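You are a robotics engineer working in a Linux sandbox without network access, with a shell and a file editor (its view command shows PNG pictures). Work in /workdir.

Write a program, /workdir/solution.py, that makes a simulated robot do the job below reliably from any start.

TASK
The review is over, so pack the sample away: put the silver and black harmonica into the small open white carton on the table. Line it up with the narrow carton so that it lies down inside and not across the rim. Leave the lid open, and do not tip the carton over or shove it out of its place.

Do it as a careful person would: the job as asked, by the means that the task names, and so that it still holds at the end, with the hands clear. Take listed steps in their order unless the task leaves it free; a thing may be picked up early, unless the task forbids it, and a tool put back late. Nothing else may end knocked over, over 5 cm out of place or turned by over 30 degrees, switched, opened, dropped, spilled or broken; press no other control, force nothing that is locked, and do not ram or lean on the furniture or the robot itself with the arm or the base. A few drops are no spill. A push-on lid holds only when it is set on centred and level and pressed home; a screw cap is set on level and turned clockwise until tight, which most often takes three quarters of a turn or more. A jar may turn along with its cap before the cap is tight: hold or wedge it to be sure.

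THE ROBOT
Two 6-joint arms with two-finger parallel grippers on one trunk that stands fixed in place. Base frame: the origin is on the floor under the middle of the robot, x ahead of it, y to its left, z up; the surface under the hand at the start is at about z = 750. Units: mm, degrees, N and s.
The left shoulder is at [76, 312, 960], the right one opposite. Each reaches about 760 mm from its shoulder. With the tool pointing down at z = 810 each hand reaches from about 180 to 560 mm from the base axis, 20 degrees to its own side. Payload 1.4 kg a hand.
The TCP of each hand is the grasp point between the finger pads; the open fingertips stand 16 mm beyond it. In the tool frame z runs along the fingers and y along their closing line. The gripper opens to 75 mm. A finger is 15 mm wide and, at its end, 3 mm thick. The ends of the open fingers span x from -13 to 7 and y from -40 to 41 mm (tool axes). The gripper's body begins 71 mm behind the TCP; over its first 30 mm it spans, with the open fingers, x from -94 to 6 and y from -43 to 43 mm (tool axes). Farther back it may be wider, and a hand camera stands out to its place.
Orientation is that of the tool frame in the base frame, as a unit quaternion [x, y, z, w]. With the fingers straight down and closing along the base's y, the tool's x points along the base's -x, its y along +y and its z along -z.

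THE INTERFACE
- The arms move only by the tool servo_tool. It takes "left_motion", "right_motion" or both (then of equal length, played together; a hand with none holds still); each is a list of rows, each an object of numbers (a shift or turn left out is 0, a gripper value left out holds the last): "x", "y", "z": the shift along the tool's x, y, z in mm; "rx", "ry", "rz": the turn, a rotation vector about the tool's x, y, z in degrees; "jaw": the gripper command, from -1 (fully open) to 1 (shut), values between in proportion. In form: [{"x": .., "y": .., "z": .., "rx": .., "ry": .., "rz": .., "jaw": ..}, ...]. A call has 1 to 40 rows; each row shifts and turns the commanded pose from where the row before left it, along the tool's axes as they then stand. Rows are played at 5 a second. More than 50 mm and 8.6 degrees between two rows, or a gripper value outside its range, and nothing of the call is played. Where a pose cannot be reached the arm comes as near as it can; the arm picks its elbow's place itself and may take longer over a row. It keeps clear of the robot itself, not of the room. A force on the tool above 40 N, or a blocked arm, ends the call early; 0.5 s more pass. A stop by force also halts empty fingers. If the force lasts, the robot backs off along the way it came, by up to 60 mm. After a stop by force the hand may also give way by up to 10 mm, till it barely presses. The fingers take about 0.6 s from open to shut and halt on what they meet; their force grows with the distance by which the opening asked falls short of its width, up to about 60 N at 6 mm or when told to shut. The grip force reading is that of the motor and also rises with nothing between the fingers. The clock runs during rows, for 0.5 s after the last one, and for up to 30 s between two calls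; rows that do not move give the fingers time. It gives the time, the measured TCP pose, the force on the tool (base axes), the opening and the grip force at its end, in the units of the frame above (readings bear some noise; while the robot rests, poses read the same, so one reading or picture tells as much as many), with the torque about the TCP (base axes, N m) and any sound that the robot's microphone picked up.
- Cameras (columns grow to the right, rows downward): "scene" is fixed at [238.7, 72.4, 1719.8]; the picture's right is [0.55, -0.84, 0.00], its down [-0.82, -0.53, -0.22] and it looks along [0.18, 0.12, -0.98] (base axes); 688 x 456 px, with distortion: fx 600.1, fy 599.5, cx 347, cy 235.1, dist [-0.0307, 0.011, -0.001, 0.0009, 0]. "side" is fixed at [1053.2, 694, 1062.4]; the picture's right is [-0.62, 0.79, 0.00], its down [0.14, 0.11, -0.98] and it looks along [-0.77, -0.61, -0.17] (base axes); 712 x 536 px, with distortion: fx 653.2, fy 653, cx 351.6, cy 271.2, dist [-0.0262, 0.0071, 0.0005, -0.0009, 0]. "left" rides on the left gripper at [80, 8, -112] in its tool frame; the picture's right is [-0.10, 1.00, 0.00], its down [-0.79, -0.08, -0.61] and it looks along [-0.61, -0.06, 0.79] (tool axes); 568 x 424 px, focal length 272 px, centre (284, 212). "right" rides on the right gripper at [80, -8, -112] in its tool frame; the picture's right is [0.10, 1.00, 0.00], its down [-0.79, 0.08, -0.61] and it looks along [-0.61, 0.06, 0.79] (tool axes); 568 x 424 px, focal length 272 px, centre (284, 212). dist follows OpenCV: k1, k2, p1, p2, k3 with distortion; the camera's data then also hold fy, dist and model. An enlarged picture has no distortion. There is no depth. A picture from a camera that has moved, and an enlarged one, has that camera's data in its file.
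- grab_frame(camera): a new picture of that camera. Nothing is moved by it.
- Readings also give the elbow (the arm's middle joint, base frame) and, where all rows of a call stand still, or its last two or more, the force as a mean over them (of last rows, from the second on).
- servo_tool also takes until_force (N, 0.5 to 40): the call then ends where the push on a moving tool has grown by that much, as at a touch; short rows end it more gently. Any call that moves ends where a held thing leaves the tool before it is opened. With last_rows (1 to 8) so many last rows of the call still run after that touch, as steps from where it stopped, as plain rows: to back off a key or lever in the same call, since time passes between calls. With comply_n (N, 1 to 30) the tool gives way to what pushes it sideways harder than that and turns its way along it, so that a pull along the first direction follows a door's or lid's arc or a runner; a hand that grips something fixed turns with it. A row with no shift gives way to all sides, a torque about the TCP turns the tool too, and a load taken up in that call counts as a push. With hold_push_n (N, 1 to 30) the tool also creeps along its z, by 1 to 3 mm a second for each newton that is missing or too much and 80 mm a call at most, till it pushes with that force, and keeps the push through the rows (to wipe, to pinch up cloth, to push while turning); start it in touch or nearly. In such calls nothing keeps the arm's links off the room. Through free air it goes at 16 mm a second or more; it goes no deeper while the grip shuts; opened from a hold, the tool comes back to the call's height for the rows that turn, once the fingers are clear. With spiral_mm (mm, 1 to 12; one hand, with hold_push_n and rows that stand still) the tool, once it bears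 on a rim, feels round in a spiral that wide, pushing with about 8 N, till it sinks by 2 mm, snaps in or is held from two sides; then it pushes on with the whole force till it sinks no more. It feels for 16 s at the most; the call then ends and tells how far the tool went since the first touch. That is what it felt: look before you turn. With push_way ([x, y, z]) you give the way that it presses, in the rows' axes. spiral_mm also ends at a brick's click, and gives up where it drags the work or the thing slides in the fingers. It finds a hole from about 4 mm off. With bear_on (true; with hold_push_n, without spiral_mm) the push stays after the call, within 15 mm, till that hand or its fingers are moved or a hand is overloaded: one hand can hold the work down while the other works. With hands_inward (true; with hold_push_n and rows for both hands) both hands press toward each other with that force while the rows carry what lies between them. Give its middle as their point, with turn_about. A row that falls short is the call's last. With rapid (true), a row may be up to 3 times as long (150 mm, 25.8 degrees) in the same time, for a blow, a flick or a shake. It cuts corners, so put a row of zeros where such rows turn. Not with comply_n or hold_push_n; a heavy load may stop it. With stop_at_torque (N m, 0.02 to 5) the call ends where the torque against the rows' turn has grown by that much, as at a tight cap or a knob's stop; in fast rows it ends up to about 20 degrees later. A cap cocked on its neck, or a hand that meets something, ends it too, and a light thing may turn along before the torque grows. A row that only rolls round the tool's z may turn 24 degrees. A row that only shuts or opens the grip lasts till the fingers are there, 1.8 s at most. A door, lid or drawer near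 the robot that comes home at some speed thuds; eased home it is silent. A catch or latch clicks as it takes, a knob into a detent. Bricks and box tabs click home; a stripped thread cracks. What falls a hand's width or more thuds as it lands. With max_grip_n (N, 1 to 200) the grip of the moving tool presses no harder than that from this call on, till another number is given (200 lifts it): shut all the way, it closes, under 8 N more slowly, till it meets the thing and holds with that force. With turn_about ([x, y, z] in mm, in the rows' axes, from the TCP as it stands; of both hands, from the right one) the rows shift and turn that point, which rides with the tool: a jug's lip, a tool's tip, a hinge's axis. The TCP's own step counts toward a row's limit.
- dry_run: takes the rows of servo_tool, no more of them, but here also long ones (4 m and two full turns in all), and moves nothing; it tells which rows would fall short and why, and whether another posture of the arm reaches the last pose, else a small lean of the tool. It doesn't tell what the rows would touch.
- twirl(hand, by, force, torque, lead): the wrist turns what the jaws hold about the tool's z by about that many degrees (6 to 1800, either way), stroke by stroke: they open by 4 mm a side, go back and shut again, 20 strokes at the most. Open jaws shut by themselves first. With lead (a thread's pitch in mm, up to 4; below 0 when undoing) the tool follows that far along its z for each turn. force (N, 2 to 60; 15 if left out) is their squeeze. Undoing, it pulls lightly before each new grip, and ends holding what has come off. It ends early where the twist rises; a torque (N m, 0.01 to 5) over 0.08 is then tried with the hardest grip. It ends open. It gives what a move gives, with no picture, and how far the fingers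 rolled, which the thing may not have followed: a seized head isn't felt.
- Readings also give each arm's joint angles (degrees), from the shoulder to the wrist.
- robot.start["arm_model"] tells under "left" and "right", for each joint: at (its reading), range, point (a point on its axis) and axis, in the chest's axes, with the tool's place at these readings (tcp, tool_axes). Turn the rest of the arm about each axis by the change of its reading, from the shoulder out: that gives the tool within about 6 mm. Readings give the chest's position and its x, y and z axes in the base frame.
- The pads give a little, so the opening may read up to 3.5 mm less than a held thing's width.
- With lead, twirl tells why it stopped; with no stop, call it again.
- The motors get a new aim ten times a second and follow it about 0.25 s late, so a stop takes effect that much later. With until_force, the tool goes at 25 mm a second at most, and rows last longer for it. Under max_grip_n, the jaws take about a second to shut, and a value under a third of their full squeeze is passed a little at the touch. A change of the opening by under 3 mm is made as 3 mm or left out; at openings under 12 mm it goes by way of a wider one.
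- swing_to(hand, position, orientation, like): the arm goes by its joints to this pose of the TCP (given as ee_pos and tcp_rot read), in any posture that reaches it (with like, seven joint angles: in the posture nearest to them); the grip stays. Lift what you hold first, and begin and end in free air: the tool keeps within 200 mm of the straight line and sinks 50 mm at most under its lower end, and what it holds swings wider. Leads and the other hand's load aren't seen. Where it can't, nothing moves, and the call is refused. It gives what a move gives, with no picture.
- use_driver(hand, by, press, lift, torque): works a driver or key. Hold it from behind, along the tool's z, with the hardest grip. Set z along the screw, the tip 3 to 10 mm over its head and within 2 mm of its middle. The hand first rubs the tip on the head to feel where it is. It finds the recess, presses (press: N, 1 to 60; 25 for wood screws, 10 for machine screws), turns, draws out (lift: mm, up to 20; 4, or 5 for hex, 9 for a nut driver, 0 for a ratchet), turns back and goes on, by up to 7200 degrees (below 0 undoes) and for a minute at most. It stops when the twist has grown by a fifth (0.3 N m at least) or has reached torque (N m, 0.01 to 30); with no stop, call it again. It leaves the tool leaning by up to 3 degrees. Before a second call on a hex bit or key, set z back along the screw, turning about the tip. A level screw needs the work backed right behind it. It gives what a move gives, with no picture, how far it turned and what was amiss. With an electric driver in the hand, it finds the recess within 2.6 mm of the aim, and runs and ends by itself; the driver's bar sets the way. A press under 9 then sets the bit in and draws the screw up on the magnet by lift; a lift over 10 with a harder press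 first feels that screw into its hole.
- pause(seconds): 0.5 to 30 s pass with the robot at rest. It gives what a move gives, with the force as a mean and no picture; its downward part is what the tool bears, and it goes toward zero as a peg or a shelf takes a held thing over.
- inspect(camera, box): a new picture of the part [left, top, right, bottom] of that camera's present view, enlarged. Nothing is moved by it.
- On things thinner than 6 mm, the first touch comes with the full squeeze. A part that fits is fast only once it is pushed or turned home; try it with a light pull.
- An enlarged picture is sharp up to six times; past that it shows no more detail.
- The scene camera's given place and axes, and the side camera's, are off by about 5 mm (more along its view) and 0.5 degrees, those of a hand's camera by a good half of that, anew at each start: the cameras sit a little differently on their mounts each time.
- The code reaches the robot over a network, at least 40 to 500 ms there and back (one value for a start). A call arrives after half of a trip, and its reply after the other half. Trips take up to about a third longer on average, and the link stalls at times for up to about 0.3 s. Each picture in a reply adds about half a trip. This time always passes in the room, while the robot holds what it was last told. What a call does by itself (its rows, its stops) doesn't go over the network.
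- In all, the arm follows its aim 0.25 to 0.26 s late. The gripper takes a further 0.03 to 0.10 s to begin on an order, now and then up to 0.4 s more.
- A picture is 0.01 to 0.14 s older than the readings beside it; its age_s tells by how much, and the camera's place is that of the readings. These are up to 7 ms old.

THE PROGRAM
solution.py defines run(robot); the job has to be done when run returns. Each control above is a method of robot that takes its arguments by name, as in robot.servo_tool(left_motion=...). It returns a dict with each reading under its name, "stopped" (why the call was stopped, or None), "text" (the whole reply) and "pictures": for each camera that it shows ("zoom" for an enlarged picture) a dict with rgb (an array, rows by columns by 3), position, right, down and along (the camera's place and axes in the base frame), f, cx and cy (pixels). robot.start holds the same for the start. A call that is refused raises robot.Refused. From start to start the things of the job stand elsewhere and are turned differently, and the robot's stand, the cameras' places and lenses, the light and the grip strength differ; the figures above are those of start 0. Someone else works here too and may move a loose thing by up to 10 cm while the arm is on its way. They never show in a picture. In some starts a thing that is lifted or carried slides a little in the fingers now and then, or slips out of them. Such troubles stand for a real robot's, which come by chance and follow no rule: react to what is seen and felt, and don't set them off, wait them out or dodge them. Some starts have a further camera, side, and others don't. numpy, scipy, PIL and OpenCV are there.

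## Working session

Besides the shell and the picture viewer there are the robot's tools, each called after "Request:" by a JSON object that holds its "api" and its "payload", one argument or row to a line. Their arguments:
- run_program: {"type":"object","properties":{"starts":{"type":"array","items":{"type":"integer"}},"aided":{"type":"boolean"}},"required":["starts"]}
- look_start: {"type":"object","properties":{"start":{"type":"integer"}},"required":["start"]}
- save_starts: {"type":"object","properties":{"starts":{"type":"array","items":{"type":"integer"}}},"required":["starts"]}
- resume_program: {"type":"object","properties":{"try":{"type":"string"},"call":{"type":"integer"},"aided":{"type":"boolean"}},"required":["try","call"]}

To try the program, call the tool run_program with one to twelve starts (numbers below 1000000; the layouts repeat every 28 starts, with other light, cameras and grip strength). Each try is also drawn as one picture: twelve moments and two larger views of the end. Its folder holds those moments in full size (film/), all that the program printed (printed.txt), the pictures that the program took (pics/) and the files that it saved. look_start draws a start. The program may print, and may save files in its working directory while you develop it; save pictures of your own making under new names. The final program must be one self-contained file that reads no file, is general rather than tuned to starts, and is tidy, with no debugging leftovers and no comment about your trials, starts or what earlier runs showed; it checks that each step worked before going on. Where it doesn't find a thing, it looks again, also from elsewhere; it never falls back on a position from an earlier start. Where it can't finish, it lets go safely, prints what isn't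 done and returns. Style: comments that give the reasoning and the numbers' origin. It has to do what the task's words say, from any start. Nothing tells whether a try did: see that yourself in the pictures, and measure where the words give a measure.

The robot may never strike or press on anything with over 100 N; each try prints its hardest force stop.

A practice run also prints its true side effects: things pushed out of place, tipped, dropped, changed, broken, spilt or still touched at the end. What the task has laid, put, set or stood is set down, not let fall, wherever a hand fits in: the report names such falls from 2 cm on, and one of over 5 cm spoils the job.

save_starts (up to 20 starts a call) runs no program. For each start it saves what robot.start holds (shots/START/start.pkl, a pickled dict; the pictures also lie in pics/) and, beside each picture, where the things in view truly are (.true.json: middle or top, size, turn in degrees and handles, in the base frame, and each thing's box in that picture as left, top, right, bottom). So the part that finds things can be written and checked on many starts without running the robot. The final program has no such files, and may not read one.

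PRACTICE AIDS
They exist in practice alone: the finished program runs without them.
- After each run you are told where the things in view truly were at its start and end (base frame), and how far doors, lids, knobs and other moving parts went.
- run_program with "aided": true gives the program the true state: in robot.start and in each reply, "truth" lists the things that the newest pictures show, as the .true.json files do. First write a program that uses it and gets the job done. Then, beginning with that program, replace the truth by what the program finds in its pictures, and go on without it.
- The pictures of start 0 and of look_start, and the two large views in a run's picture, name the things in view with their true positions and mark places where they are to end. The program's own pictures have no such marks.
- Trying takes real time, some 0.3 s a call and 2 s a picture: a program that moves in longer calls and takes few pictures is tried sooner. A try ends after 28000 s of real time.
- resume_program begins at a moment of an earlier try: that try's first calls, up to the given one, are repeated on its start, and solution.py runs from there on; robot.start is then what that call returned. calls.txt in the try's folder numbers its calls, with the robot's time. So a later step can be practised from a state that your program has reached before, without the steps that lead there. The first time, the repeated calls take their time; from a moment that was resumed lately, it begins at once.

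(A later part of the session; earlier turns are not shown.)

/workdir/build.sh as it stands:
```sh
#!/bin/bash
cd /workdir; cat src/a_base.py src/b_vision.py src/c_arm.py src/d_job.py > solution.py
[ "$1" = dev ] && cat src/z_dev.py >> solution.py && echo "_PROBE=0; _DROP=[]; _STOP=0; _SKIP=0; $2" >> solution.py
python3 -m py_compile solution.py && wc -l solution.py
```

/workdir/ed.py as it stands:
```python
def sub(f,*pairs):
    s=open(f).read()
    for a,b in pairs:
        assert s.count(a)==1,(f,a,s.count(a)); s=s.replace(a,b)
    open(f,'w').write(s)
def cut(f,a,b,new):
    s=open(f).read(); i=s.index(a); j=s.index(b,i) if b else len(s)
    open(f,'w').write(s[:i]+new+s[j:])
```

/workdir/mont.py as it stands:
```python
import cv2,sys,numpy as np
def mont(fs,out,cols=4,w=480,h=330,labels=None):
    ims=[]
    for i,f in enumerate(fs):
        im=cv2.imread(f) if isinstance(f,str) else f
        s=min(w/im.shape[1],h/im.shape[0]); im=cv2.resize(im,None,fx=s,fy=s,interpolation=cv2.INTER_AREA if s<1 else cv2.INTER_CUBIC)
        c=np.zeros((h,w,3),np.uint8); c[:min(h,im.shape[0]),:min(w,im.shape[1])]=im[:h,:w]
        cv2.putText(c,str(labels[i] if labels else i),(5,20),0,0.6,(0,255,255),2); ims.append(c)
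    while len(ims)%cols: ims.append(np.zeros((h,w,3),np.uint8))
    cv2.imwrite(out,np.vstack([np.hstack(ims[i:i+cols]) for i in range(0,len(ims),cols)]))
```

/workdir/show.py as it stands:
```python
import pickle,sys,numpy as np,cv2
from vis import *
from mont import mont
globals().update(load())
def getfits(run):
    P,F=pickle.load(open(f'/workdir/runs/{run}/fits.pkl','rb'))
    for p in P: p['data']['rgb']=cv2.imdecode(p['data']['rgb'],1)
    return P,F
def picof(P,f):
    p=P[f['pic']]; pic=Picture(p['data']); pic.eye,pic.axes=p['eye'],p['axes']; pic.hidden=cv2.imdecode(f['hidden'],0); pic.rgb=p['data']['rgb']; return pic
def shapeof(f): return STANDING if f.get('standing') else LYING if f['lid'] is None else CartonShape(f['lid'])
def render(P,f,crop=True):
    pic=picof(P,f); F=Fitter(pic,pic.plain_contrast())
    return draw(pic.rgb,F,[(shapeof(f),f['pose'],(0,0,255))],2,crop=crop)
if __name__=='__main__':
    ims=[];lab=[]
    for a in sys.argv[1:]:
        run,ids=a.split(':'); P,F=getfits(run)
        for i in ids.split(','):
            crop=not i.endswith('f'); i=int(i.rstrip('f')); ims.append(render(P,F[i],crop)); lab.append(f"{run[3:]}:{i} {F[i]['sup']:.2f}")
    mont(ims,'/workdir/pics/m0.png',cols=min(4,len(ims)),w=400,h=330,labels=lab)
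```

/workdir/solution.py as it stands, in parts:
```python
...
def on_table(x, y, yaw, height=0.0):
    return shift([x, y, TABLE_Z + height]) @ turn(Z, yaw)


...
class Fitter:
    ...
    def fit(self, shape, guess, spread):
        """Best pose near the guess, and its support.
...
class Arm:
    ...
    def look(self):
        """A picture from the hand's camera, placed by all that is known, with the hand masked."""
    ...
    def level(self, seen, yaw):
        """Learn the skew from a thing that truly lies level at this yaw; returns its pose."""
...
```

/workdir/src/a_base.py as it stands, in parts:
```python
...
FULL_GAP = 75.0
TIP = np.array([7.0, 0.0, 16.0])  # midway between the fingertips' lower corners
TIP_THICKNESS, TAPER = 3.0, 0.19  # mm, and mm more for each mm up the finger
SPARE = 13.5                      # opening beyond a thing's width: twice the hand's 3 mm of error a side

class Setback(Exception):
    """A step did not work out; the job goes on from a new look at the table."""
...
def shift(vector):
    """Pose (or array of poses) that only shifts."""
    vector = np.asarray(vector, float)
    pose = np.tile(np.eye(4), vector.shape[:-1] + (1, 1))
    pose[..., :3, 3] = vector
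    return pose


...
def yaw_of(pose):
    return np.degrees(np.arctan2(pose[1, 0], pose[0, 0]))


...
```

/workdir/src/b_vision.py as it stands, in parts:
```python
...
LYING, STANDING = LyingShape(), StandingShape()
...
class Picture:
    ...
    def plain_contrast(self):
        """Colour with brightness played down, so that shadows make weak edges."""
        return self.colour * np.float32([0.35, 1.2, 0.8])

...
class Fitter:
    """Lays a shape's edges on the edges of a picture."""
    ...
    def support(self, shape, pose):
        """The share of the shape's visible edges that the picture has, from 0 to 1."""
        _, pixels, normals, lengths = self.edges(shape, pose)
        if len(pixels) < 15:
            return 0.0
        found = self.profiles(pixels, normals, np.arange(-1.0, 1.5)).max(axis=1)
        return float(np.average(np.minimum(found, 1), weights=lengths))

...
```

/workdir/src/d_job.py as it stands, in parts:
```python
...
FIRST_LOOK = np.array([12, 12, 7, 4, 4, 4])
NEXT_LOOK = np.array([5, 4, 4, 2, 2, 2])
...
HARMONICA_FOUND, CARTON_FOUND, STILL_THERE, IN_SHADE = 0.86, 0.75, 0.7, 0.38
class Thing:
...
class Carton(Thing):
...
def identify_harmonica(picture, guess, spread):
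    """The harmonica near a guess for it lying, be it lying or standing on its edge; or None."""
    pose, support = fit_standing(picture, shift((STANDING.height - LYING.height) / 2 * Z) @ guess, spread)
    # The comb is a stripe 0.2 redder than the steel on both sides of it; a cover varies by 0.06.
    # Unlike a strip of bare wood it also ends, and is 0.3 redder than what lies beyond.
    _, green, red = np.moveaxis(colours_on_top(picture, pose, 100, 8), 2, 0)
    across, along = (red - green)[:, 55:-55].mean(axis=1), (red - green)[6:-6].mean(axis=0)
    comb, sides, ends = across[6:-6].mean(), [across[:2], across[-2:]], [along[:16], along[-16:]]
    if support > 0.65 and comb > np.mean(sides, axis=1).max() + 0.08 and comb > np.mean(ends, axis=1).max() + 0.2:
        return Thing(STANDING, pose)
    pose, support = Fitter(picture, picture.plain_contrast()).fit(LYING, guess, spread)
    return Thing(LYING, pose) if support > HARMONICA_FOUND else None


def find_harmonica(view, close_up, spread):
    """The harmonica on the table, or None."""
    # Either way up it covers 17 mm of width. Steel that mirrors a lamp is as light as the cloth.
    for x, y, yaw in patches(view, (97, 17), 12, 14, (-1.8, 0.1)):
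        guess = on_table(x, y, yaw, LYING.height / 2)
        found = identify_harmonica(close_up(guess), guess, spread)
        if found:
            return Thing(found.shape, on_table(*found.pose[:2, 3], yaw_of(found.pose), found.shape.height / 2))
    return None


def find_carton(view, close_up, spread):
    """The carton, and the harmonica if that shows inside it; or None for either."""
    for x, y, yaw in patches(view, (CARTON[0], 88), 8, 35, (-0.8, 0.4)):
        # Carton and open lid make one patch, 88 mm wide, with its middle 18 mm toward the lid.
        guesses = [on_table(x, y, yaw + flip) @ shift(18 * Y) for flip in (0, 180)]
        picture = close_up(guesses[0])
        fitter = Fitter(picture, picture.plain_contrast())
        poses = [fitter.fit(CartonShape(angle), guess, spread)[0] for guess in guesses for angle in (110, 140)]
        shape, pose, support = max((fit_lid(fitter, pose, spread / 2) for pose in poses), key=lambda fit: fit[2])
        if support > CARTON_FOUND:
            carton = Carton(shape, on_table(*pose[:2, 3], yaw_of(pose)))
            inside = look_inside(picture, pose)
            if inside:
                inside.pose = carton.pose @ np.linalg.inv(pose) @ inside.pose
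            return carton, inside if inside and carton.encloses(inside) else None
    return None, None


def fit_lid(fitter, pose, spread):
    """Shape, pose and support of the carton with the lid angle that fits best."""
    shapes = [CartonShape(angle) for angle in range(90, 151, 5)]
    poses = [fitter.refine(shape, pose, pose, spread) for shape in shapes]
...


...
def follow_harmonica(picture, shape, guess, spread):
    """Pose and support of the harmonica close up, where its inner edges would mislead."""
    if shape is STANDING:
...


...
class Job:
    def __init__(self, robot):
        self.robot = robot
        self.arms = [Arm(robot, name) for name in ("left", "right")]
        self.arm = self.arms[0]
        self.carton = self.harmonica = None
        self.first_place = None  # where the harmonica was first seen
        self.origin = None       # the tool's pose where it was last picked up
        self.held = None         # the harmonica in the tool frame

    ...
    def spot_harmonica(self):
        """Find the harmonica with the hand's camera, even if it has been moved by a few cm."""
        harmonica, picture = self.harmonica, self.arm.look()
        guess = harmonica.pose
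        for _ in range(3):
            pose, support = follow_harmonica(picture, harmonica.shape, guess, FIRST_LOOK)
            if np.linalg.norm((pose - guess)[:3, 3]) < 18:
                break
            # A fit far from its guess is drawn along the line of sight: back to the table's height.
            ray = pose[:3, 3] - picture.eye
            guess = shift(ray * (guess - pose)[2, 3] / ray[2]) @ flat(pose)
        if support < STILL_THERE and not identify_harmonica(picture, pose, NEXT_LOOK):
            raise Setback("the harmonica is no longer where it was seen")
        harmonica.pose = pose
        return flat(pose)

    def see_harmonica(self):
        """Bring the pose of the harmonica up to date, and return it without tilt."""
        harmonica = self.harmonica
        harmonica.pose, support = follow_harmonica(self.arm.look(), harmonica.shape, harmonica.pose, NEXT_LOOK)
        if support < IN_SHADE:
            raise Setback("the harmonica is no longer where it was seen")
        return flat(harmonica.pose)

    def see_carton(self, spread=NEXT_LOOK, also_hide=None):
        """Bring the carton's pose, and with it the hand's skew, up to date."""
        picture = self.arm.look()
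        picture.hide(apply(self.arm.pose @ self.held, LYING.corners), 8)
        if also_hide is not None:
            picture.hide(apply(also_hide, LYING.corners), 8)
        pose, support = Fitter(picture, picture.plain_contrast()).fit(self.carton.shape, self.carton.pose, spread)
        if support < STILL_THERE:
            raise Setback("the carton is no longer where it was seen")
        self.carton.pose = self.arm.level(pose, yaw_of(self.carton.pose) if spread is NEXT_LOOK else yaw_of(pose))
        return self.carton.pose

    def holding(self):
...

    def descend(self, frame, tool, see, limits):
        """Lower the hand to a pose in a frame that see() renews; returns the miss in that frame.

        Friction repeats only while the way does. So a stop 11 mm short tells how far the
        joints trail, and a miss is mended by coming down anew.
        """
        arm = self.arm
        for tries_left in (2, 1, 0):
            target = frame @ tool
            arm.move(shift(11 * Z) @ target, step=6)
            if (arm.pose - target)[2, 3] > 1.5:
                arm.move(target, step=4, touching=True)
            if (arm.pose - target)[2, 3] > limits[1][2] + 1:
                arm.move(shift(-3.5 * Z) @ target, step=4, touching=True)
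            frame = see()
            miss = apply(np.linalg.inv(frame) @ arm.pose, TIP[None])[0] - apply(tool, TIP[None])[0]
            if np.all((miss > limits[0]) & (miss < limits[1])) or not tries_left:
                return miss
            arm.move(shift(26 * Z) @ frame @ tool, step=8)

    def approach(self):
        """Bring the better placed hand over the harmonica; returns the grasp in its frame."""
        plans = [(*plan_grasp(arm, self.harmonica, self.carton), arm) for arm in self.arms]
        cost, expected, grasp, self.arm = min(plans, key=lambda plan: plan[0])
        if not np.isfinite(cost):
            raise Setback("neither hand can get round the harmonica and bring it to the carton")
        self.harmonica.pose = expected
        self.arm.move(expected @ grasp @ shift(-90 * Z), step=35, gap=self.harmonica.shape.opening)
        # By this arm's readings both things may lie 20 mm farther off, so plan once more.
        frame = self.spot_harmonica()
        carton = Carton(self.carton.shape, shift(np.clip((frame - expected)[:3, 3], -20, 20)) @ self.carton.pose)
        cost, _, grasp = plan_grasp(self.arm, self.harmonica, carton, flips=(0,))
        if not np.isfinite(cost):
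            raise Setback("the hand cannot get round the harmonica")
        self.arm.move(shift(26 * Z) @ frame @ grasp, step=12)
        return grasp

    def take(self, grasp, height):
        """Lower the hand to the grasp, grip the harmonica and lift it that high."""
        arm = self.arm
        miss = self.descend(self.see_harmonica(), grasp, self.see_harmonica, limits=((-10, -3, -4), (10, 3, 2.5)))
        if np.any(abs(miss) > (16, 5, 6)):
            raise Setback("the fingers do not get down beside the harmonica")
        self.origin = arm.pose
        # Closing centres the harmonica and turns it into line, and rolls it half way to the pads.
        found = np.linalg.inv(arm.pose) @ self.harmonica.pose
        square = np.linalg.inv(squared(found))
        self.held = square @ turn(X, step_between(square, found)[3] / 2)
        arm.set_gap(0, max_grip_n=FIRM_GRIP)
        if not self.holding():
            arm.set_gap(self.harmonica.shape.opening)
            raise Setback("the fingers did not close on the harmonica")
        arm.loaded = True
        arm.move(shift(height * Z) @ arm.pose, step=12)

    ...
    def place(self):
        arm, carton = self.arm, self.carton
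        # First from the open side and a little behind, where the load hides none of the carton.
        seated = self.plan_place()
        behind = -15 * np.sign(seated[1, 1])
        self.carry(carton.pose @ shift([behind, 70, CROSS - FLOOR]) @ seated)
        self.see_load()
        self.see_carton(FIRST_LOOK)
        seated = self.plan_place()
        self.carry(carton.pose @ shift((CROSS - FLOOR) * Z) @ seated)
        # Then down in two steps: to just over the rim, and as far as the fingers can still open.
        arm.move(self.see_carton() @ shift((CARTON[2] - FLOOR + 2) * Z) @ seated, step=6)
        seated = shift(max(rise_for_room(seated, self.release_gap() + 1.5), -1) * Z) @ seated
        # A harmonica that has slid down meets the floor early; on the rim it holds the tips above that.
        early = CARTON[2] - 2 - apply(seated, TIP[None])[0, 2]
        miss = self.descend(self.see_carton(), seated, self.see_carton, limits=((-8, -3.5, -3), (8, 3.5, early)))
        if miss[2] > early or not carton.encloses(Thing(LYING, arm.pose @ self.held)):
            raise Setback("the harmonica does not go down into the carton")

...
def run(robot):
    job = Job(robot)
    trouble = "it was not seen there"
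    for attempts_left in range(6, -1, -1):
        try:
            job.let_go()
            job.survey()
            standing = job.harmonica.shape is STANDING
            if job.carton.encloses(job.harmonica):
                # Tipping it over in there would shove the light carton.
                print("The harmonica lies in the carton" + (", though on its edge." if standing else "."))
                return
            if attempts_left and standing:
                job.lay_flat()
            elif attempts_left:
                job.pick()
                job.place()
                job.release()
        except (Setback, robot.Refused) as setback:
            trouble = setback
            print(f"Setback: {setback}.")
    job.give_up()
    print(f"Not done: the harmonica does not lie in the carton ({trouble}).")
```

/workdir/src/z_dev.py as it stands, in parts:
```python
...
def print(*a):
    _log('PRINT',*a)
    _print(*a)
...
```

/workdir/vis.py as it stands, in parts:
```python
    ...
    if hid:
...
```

View /workdir/pics/m0.png

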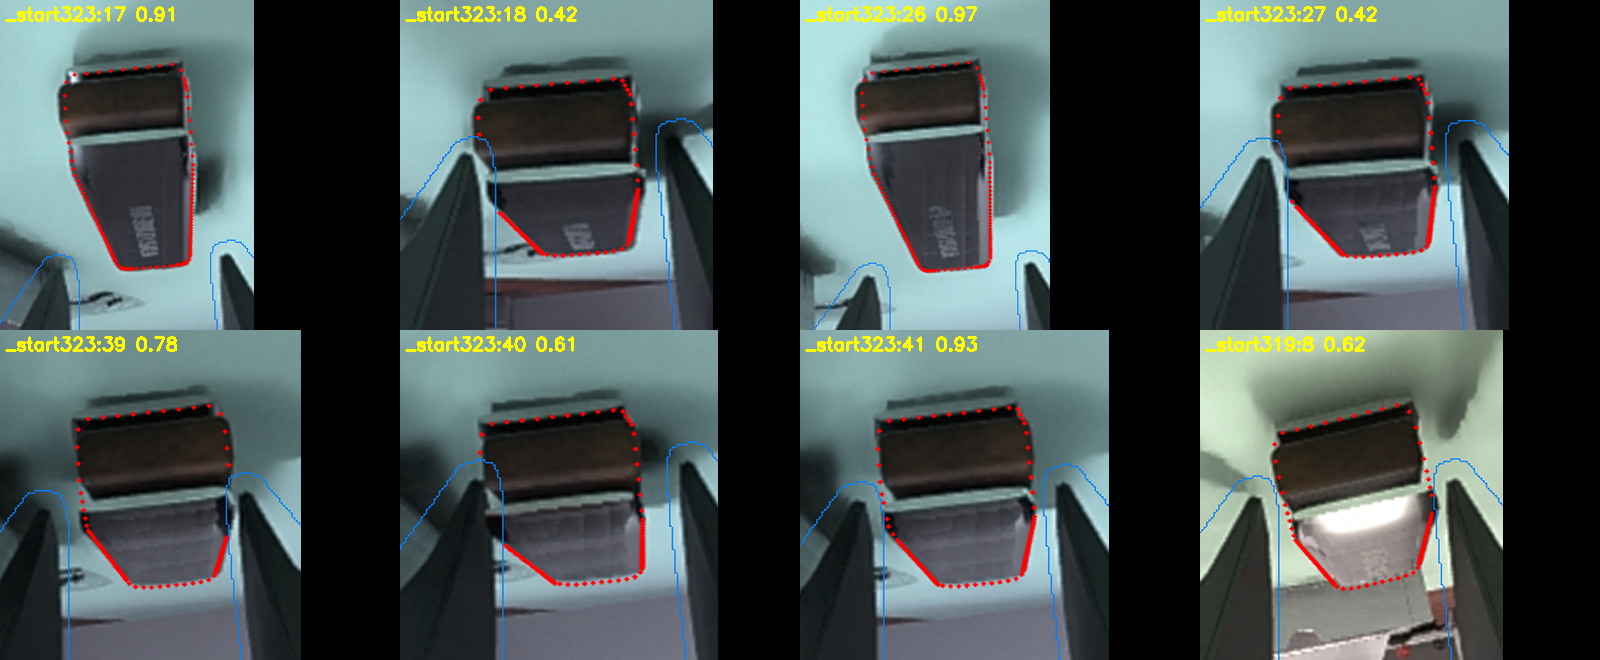

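```bash
cd /workdir; cat > t_sup.py <<'E'
import glob,sys
from show import *
rows=[]
for d in sorted(glob.glob('/workdir/runs/02[2-9]_start*')+glob.glob('/workdir/runs/016_start*')):
    run=d.split('/')[-1]
    try: P,F=getfits(run)
    except Exception as e: continue
    for i,f in enumerate(F):
        if f['who'] in('see_harmonica','spot_harmonica','see_load') and not f.get('standing'):
            pic=picof(P,f); ft=Fitter(pic,pic.plain_contrast())
            off=[ft.support(LYING,f['pose']@shift(v)) for v in([0,6,0],[0,-6,0],[25,0,0],[0,40,0],[0,-40,0])]
            rows.append((f['who'],f['sup'],ft.support(LYING,f['pose']),max(off),run,i))
for who in('spot_harmonica','see_harmonica','see_load'):
    R=sorted([r for r in rows if r[0]==who],key=lambda r:r[1]); a=np.array([r[1:4] for r in R])
    print(who,len(R),'sil',np.percentile(a[:,0],(0,5,50)).round(2),'plain',np.percentile(a[:,1],(0,5,50)).round(2),'off',np.percentile(a[:,2],(50,95,100)).round(2))
    for r in R[:8]: print('   %.2f plain %.2f off %.2f %s:%d'%r[1:])
E
python3 t_sup.py
```

```text
spot_harmonica 43 sil [0.41 0.75 0.87] plain [0.6  0.87 0.97] off [0.65 0.77 0.83]
   0.41 plain 0.60 off 0.48 023_start0:22
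   0.61 plain 0.76 off 0.63 023_start0:23
   0.75 plain 0.96 off 0.72 028_start309:6
   0.75 plain 0.94 off 0.75 024_start74:6
   0.75 plain 0.94 off 0.59 024_start41:6
   0.76 plain 0.99 off 0.75 028_start323:16
   0.77 plain 0.90 off 0.77 028_start326:6
   0.77 plain 0.94 off 0.71 026_start74:6
see_harmonica 150 sil [0.42 0.6  0.91] plain [0.77 0.9  0.97] off [0.67 0.83 0.86]
   0.42 plain 0.97 off 0.56 028_start323:18
   0.42 plain 1.00 off 0.55 028_start323:27
   0.47 plain 0.97 off 0.73 025_start91:21
   0.54 plain 0.92 off 0.59 022_start211:17
   0.57 plain 0.77 off 0.60 025_start74:69
   0.58 plain 0.93 off 0.53 022_start211:8
   0.59 plain 0.90 off 0.71 022_start212:14
   0.60 plain 0.94 off 0.56 026_start74:8
see_load 97 sil [0.42 0.54 0.69] plain [0.71 0.76 0.91] off [0.59 0.82 0.96]
   0.42 plain 0.72 off 0.83 023_start0:31
   0.51 plain 0.93 off 0.47 024_start63:29
   0.51 plain 0.80 off 0.71 022_start208:11
   0.53 plain 0.93 off 0.69 025_start74:97
   0.53 plain 0.94 off 0.76 028_start324:10
   0.54 plain 0.85 off 0.76 028_start320:10
   0.54 plain 0.88 off 0.57 016_start66:9
   0.58 plain 0.90 off 0.54 024_start63:30
```

```bash
cd /workdir; python3 - <<'E'
from ed import *
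sub('src/d_job.py',
("""        harmonica = self.harmonica
        harmonica.pose, support = follow_harmonica(self.arm.look(), harmonica.shape, harmonica.pose, NEXT_LOOK)
        if support < IN_SHADE:
""","""        harmonica, picture = self.harmonica, self.arm.look()
        harmonica.pose, support = follow_harmonica(picture, harmonica.shape, harmonica.pose, NEXT_LOOK)
        if support < IN_SHADE and not identify_harmonica(picture, harmonica.pose, NEXT_LOOK):
"""),
("""    if support > 0.65 and comb > np.mean(sides, axis=1).max() + 0.08 and comb > np.mean(ends, axis=1).max() + 0.2:
""","""    beside, beyond = np.mean(sides, axis=1).max(), np.mean(ends, axis=1).max()
    if support > 0.65 and comb > beside + 0.08 and comb > beyond + 0.2:
"""),
("""        pose, support = Fitter(picture, picture.plain_contrast()).fit(self.carton.shape, self.carton.pose, spread)
        if support < STILL_THERE:
            raise Setback("the carton is no longer where it was seen")
        self.carton.pose = self.arm.level(pose, yaw_of(self.carton.pose) if spread is NEXT_LOOK else yaw_of(pose))
        return self.carton.pose
""","""        carton = self.carton
        pose, support = Fitter(picture, picture.plain_contrast()).fit(carton.shape, carton.pose, spread)
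        if support < STILL_THERE:
            raise Setback("the carton is no longer where it was seen")
        # The first look settles the carton's yaw; a later change of it is put down to the hand.
        carton.pose = self.arm.level(pose, yaw_of(pose if spread is FIRST_LOOK else carton.pose))
        return carton.pose
"""),
("""        miss = self.descend(self.see_harmonica(), grasp, self.see_harmonica, limits=((-10, -3, -4), (10, 3, 2.5)))
        if np.any(abs(miss) > (16, 5, 6)):
""","""        # Sideways the fingers have 6.5 mm of room, downward 5.5 mm; lengthwise it matters little.
        miss = self.descend(grasp, self.see_harmonica, limits=((-10, -3, -4), (10, 3, 2.5)))
        if np.any(abs(miss) > (16, 5, 6)):
"""),
("""        miss = self.descend(self.see_carton(), seated, self.see_carton, limits=((-8, -3.5, -3), (8, 3.5, early)))
""","""        miss = self.descend(seated, self.see_carton, limits=((-8, -3.5, -3), (8, 3.5, early)))
"""),
("    def descend(self, frame, tool, see, limits):","    def descend(self, tool, see, limits):"),
("""        arm = self.arm
        for tries_left in (2, 1, 0):
            target = frame @ tool
""","""        arm, frame = self.arm, see()
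        for tries_left in (2, 1, 0):
            target = frame @ tool
"""),
("        # By this arm's readings both things","        # By this arm's readings both things"),
("""        # First from the open side and a little behind, where""","""        # The carton is first seen from its open side and a little behind, where"""),
)
sub('src/d_job.py',("from its open side and a little behind, where the load hides none of the carton.","from its open side and a little behind, where the load hides none of it."))
sub('src/a_base.py',
("""TIP = np.array([7.0, 0.0, 16.0])  # midway""","""TIP = np.array([7.0, 0.0, 16.0])  # midway"""),
("# opening beyond a thing's width: twice the hand's 3 mm of error a side","# opening beyond a thing's width; the hand is placed to 3 mm"))
E
./build.sh; awk 'length>112{print FILENAME":"FNR": "length}' solution.py; grep -n "#" solution.py | grep -i -E "start|trial|run|test|debug|earlier"; grep -n "open(\|import\|print" solution.py; sed -n '/^class Job/,$p' solution.py | sed -n '100,160p'
```

```text
1179 solution.py
solution.py:746: 113
solution.py:1025: 113
461:# Links of both arms, from robot.start["arm_model"] turned back to zero.
13:import contextlib
14:import itertools
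16:import cv2
17:import numpy as np
18:from scipy.spatial import ConvexHull
19:from scipy.spatial.transform import Rotation
1167:                print("The harmonica lies in the carton" + (", though on its edge." if standing else "."))
1177:            print(f"Setback: {setback}.")
1179:    print(f"Not done: the harmonica does not lie in the carton ({trouble}).")

    def descend(self, tool, see, limits):
        """Lower the hand to a pose in a frame that see() renews; returns the miss in that frame.

        Friction repeats only while the way does. So a stop 11 mm short tells how far the
        joints trail, and a miss is mended by coming down anew.
        """
        arm, frame = self.arm, see()
        for tries_left in (2, 1, 0):
            target = frame @ tool
            arm.move(shift(11 * Z) @ target, step=6)
            if (arm.pose - target)[2, 3] > 1.5:
                arm.move(target, step=4, touching=True)
            if (arm.pose - target)[2, 3] > limits[1][2] + 1:
                arm.move(shift(-3.5 * Z) @ target, step=4, touching=True)
            frame = see()
            miss = apply(np.linalg.inv(frame) @ arm.pose, TIP[None])[0] - apply(tool, TIP[None])[0]
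            if np.all((miss > limits[0]) & (miss < limits[1])) or not tries_left:
                return miss
            arm.move(shift(26 * Z) @ frame @ tool, step=8)

    def approach(self):
        """Bring the better placed hand over the harmonica; returns the grasp in its frame."""
        plans = [(*plan_grasp(arm, self.harmonica, self.carton), arm) for arm in self.arms]
        cost, expected, grasp, self.arm = min(plans, key=lambda plan: plan[0])
        if not np.isfinite(cost):
            raise Setback("neither hand can get round the harmonica and bring it to the carton")
        self.harmonica.pose = expected
        self.arm.move(expected @ grasp @ shift(-90 * Z), step=35, gap=self.harmonica.shape.opening)
        # By this arm's readings both things may lie 20 mm farther off, so plan once more.
        frame = self.spot_harmonica()
        carton = Carton(self.carton.shape, shift(np.clip((frame - expected)[:3, 3], -20, 20)) @ self.carton.pose)
        cost, _, grasp = plan_grasp(self.arm, self.harmonica, carton, flips=(0,))
        if not np.isfinite(cost):
            raise Setback("the hand cannot get round the harmonica")
        self.arm.move(shift(26 * Z) @ frame @ grasp, step=12)
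        return grasp

    def take(self, grasp, height):
        """Lower the hand to the grasp, grip the harmonica and lift it that high."""
        arm = self.arm
        # Sideways the fingers have 6.5 mm of room, downward 5.5 mm; lengthwise it matters little.
        miss = self.descend(grasp, self.see_harmonica, limits=((-10, -3, -4), (10, 3, 2.5)))
        if np.any(abs(miss) > (16, 5, 6)):
            raise Setback("the fingers do not get down beside the harmonica")
        self.origin = arm.pose
        # Closing centres the harmonica and turns it into line, and rolls it half way to the pads.
        found = np.linalg.inv(arm.pose) @ self.harmonica.pose
        square = np.linalg.inv(squared(found))
        self.held = square @ turn(X, step_between(square, found)[3] / 2)
        arm.set_gap(0, max_grip_n=FIRM_GRIP)
        if not self.holding():
            arm.set_gap(self.harmonica.shape.opening)
            raise Setback("the fingers did not close on the harmonica")
        arm.loaded = True
        arm.move(shift(height * Z) @ arm.pose, step=12)

    def pick(self):
        self.take(self.approach(), CARRY)
        self.see_load()
```

Request:
{"api": "run_program", "payload": {
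  "starts": [400]
}}

```text
start 400: the program ran to its end; ended at 54 s after 32 calls; force stops 0; side effects: none; picture: runs/029_start400/film.png
truly, at the start (base frame, mm): harmonica middle [600.0, 80.0, 761.0], turned -90.0 degrees; carton middle [550.0, -103.0, 765.0], turned -26.0 degrees; small carton lid middle [530.0, -143.0, 797.0], turned to 140.0 degrees (shut 0.0, open 150.0); scale power button middle [494.0, -354.0, 768.0], slid to -0.0 (shut 0.0, open 2.0); tare button middle [494.0, -446.0, 768.0], slid to -0.0 (shut 0.0, open 2.0); digital scale middle [550.0, -400.0, 760.0], turned -90.0 degrees; pocket clip middle [673.0, -148.0, 752.0], turned -94.0 degrees; zip bag middle [680.0, -153.0, 754.0], its own corners [[665.0, -119.0, 752.0], [657.0, -181.0, 754.0], [697.0, -185.0, 755.0], [703.0, -123.0, 755.0]], 100% lying open; clip screw middle [689.0, -134.0, 752.0], turned -62.0 degrees; clip screw middle [690.0, -142.0, 752.0], turned 13.0 degrees
truly, at the end (base frame, mm): harmonica middle [548.0, -105.0, 763.0], turned -27.0 degrees; carton middle [550.0, -102.0, 765.0], turned -27.0 degrees; scale power button middle [494.0, -354.0, 768.0], slid to -0.0 (shut 0.0, open 2.0); video light middle [171.0, 729.0, 879.0], turned -90.0 degrees; tare button middle [494.0, -446.0, 768.0], slid to -0.0 (shut 0.0, open 2.0); battery pack middle [114.0, 659.0, 1001.0], turned -90.0 degrees; small carton lid middle [530.0, -142.0, 797.0], turned to 140.0 degrees (shut 0.0, open 150.0); digital scale middle [550.0, -400.0, 760.0], turned -90.0 degrees; calliper slider middle [483.0, -544.0, 757.0], slid to 12.0 (shut 0.0, open 145.0); digital calliper middle [474.0, -601.0, 754.0], turned -90.0 degrees
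truly, parts that move: small carton lid turns from 0 (shut) to 150 (open) degrees: 140 at the start, 140 to 140 on the way, 140 at the end; scale power button slides from 0 (shut) to 2 (open) mm: -0 at the start, -0 to -0 on the way, -0 at the end; tare button slides from 0 (shut) to 2 (open) mm: -0 at the start, -0 to -0 on the way, -0 at the end; calliper slider slides from 0 (shut) to 145 (open) mm: 12 at the start, 12 to 12 on the way, 12 at the end; turntable button slides from 0 (shut) to 2 (open) mm: -0 at the start, -0 to -0 on the way, -0 at the end
The harmonica lies in the carton.
```

```bash
cd /workdir; python3 - <<'E'
from ed import *
sub('src/d_job.py',
("""    for attempts_left in range(6, -1, -1):
""","""    # Each slip costs an attempt, or two if it ends on edge. The last round only looks.
    for attempts_left in range(10, -1, -1):
"""),
("""        carton = Carton(self.carton.shape, shift(np.clip((frame - expected)[:3, 3], -20, 20)) @ self.carton.pose)
""","""        offset = np.clip((frame - expected)[:3, 3], -20, 20)
        carton = Carton(self.carton.shape, shift(offset) @ self.carton.pose)
"""),
("""            return Thing(found.shape, on_table(*found.pose[:2, 3], yaw_of(found.pose), found.shape.height / 2))
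""","""            found.pose = on_table(*found.pose[:2, 3], yaw_of(found.pose), found.shape.height / 2)
            return found
"""),
("""        shape, pose, support = max((fit_lid(fitter, pose, spread / 2) for pose in poses), key=lambda fit: fit[2])
""","""        fits = [fit_lid(fitter, pose, spread / 2) for pose in poses]
        shape, pose, support = max(fits, key=lambda fit: fit[2])
"""),
)
E
./build.sh; awk 'length>110{print FILENAME":"FNR": "length}' solution.py; sed -n 1,40p solution.py; tail -28 solution.py; md5sum solution.py
```

```text
1183 solution.py
solution.py:393: 111
solution.py:746: 111
"""Pack the harmonica into the open carton.

The scene camera finds both things roughly. A planner then picks the arm and the
lean of the hand that reach both. Near each thing, its outline is fitted to the
hand camera's picture, which gives its pose relative to the fingers whatever the
error of the arm's readings. The harmonica is carried low, lowered between the
walls, and let go with a small opening. A last look from above decides whether
the job is done; if it is not, the job begins anew from what is seen. A harmonica
that has slipped and stands on its edge is first laid flat again.

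Poses are 4 x 4 matrices in the base frame as the arm reads it; mm and degrees.
"""
import contextlib
import itertools

import cv2
import numpy as np
from scipy.spatial import ConvexHull
from scipy.spatial.transform import Rotation

X, Y, Z = np.eye(3)

TABLE_Z = 751.0  # the stated 750 plus the cloth; the hand camera refines it

# The things, as measured in enlarged pictures.
HARMONICA = np.array([102.0, 27.5, 21.0])  # length, width, height
CARTON = np.array([140.0, 50.0, 27.5])     # outside length, width, height
WALL = FLOOR = 2.0
LID, FLAP = 50.0, 13.4

# The hand, in the tool frame. The fingers are wedges that end in a blunt point.
FULL_GAP = 75.0
TIP = np.array([7.0, 0.0, 16.0])  # midway between the fingertips' lower corners
TIP_THICKNESS, TAPER = 3.0, 0.19  # mm, and mm more for each mm up the finger
SPARE = 13.5                      # opening beyond a thing's width; the hand is placed to 3 mm


class Setback(Exception):
    """A step did not work out; the job goes on from a new look at the table."""

        with contextlib.suppress(Setback, self.robot.Refused):
            arm.park()


def run(robot):
    job = Job(robot)
    trouble = "it was not seen there"
    # Each slip costs an attempt, or two if it ends on edge. The last round only looks.
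    for attempts_left in range(10, -1, -1):
        try:
            job.let_go()
            job.survey()
            standing = job.harmonica.shape is STANDING
            if job.carton.encloses(job.harmonica):
                # Tipping it over in there would shove the light carton.
                print("The harmonica lies in the carton" + (", though on its edge." if standing else "."))
                return
            if attempts_left and standing:
                job.lay_flat()
            elif attempts_left:
                job.pick()
                job.place()
                job.release()
        except (Setback, robot.Refused) as setback:
            trouble = setback
            print(f"Setback: {setback}.")
    job.give_up()
    print(f"Not done: the harmonica does not lie in the carton ({trouble}).")
250de2ba502ceb723dbff879401d0547  solution.py
```

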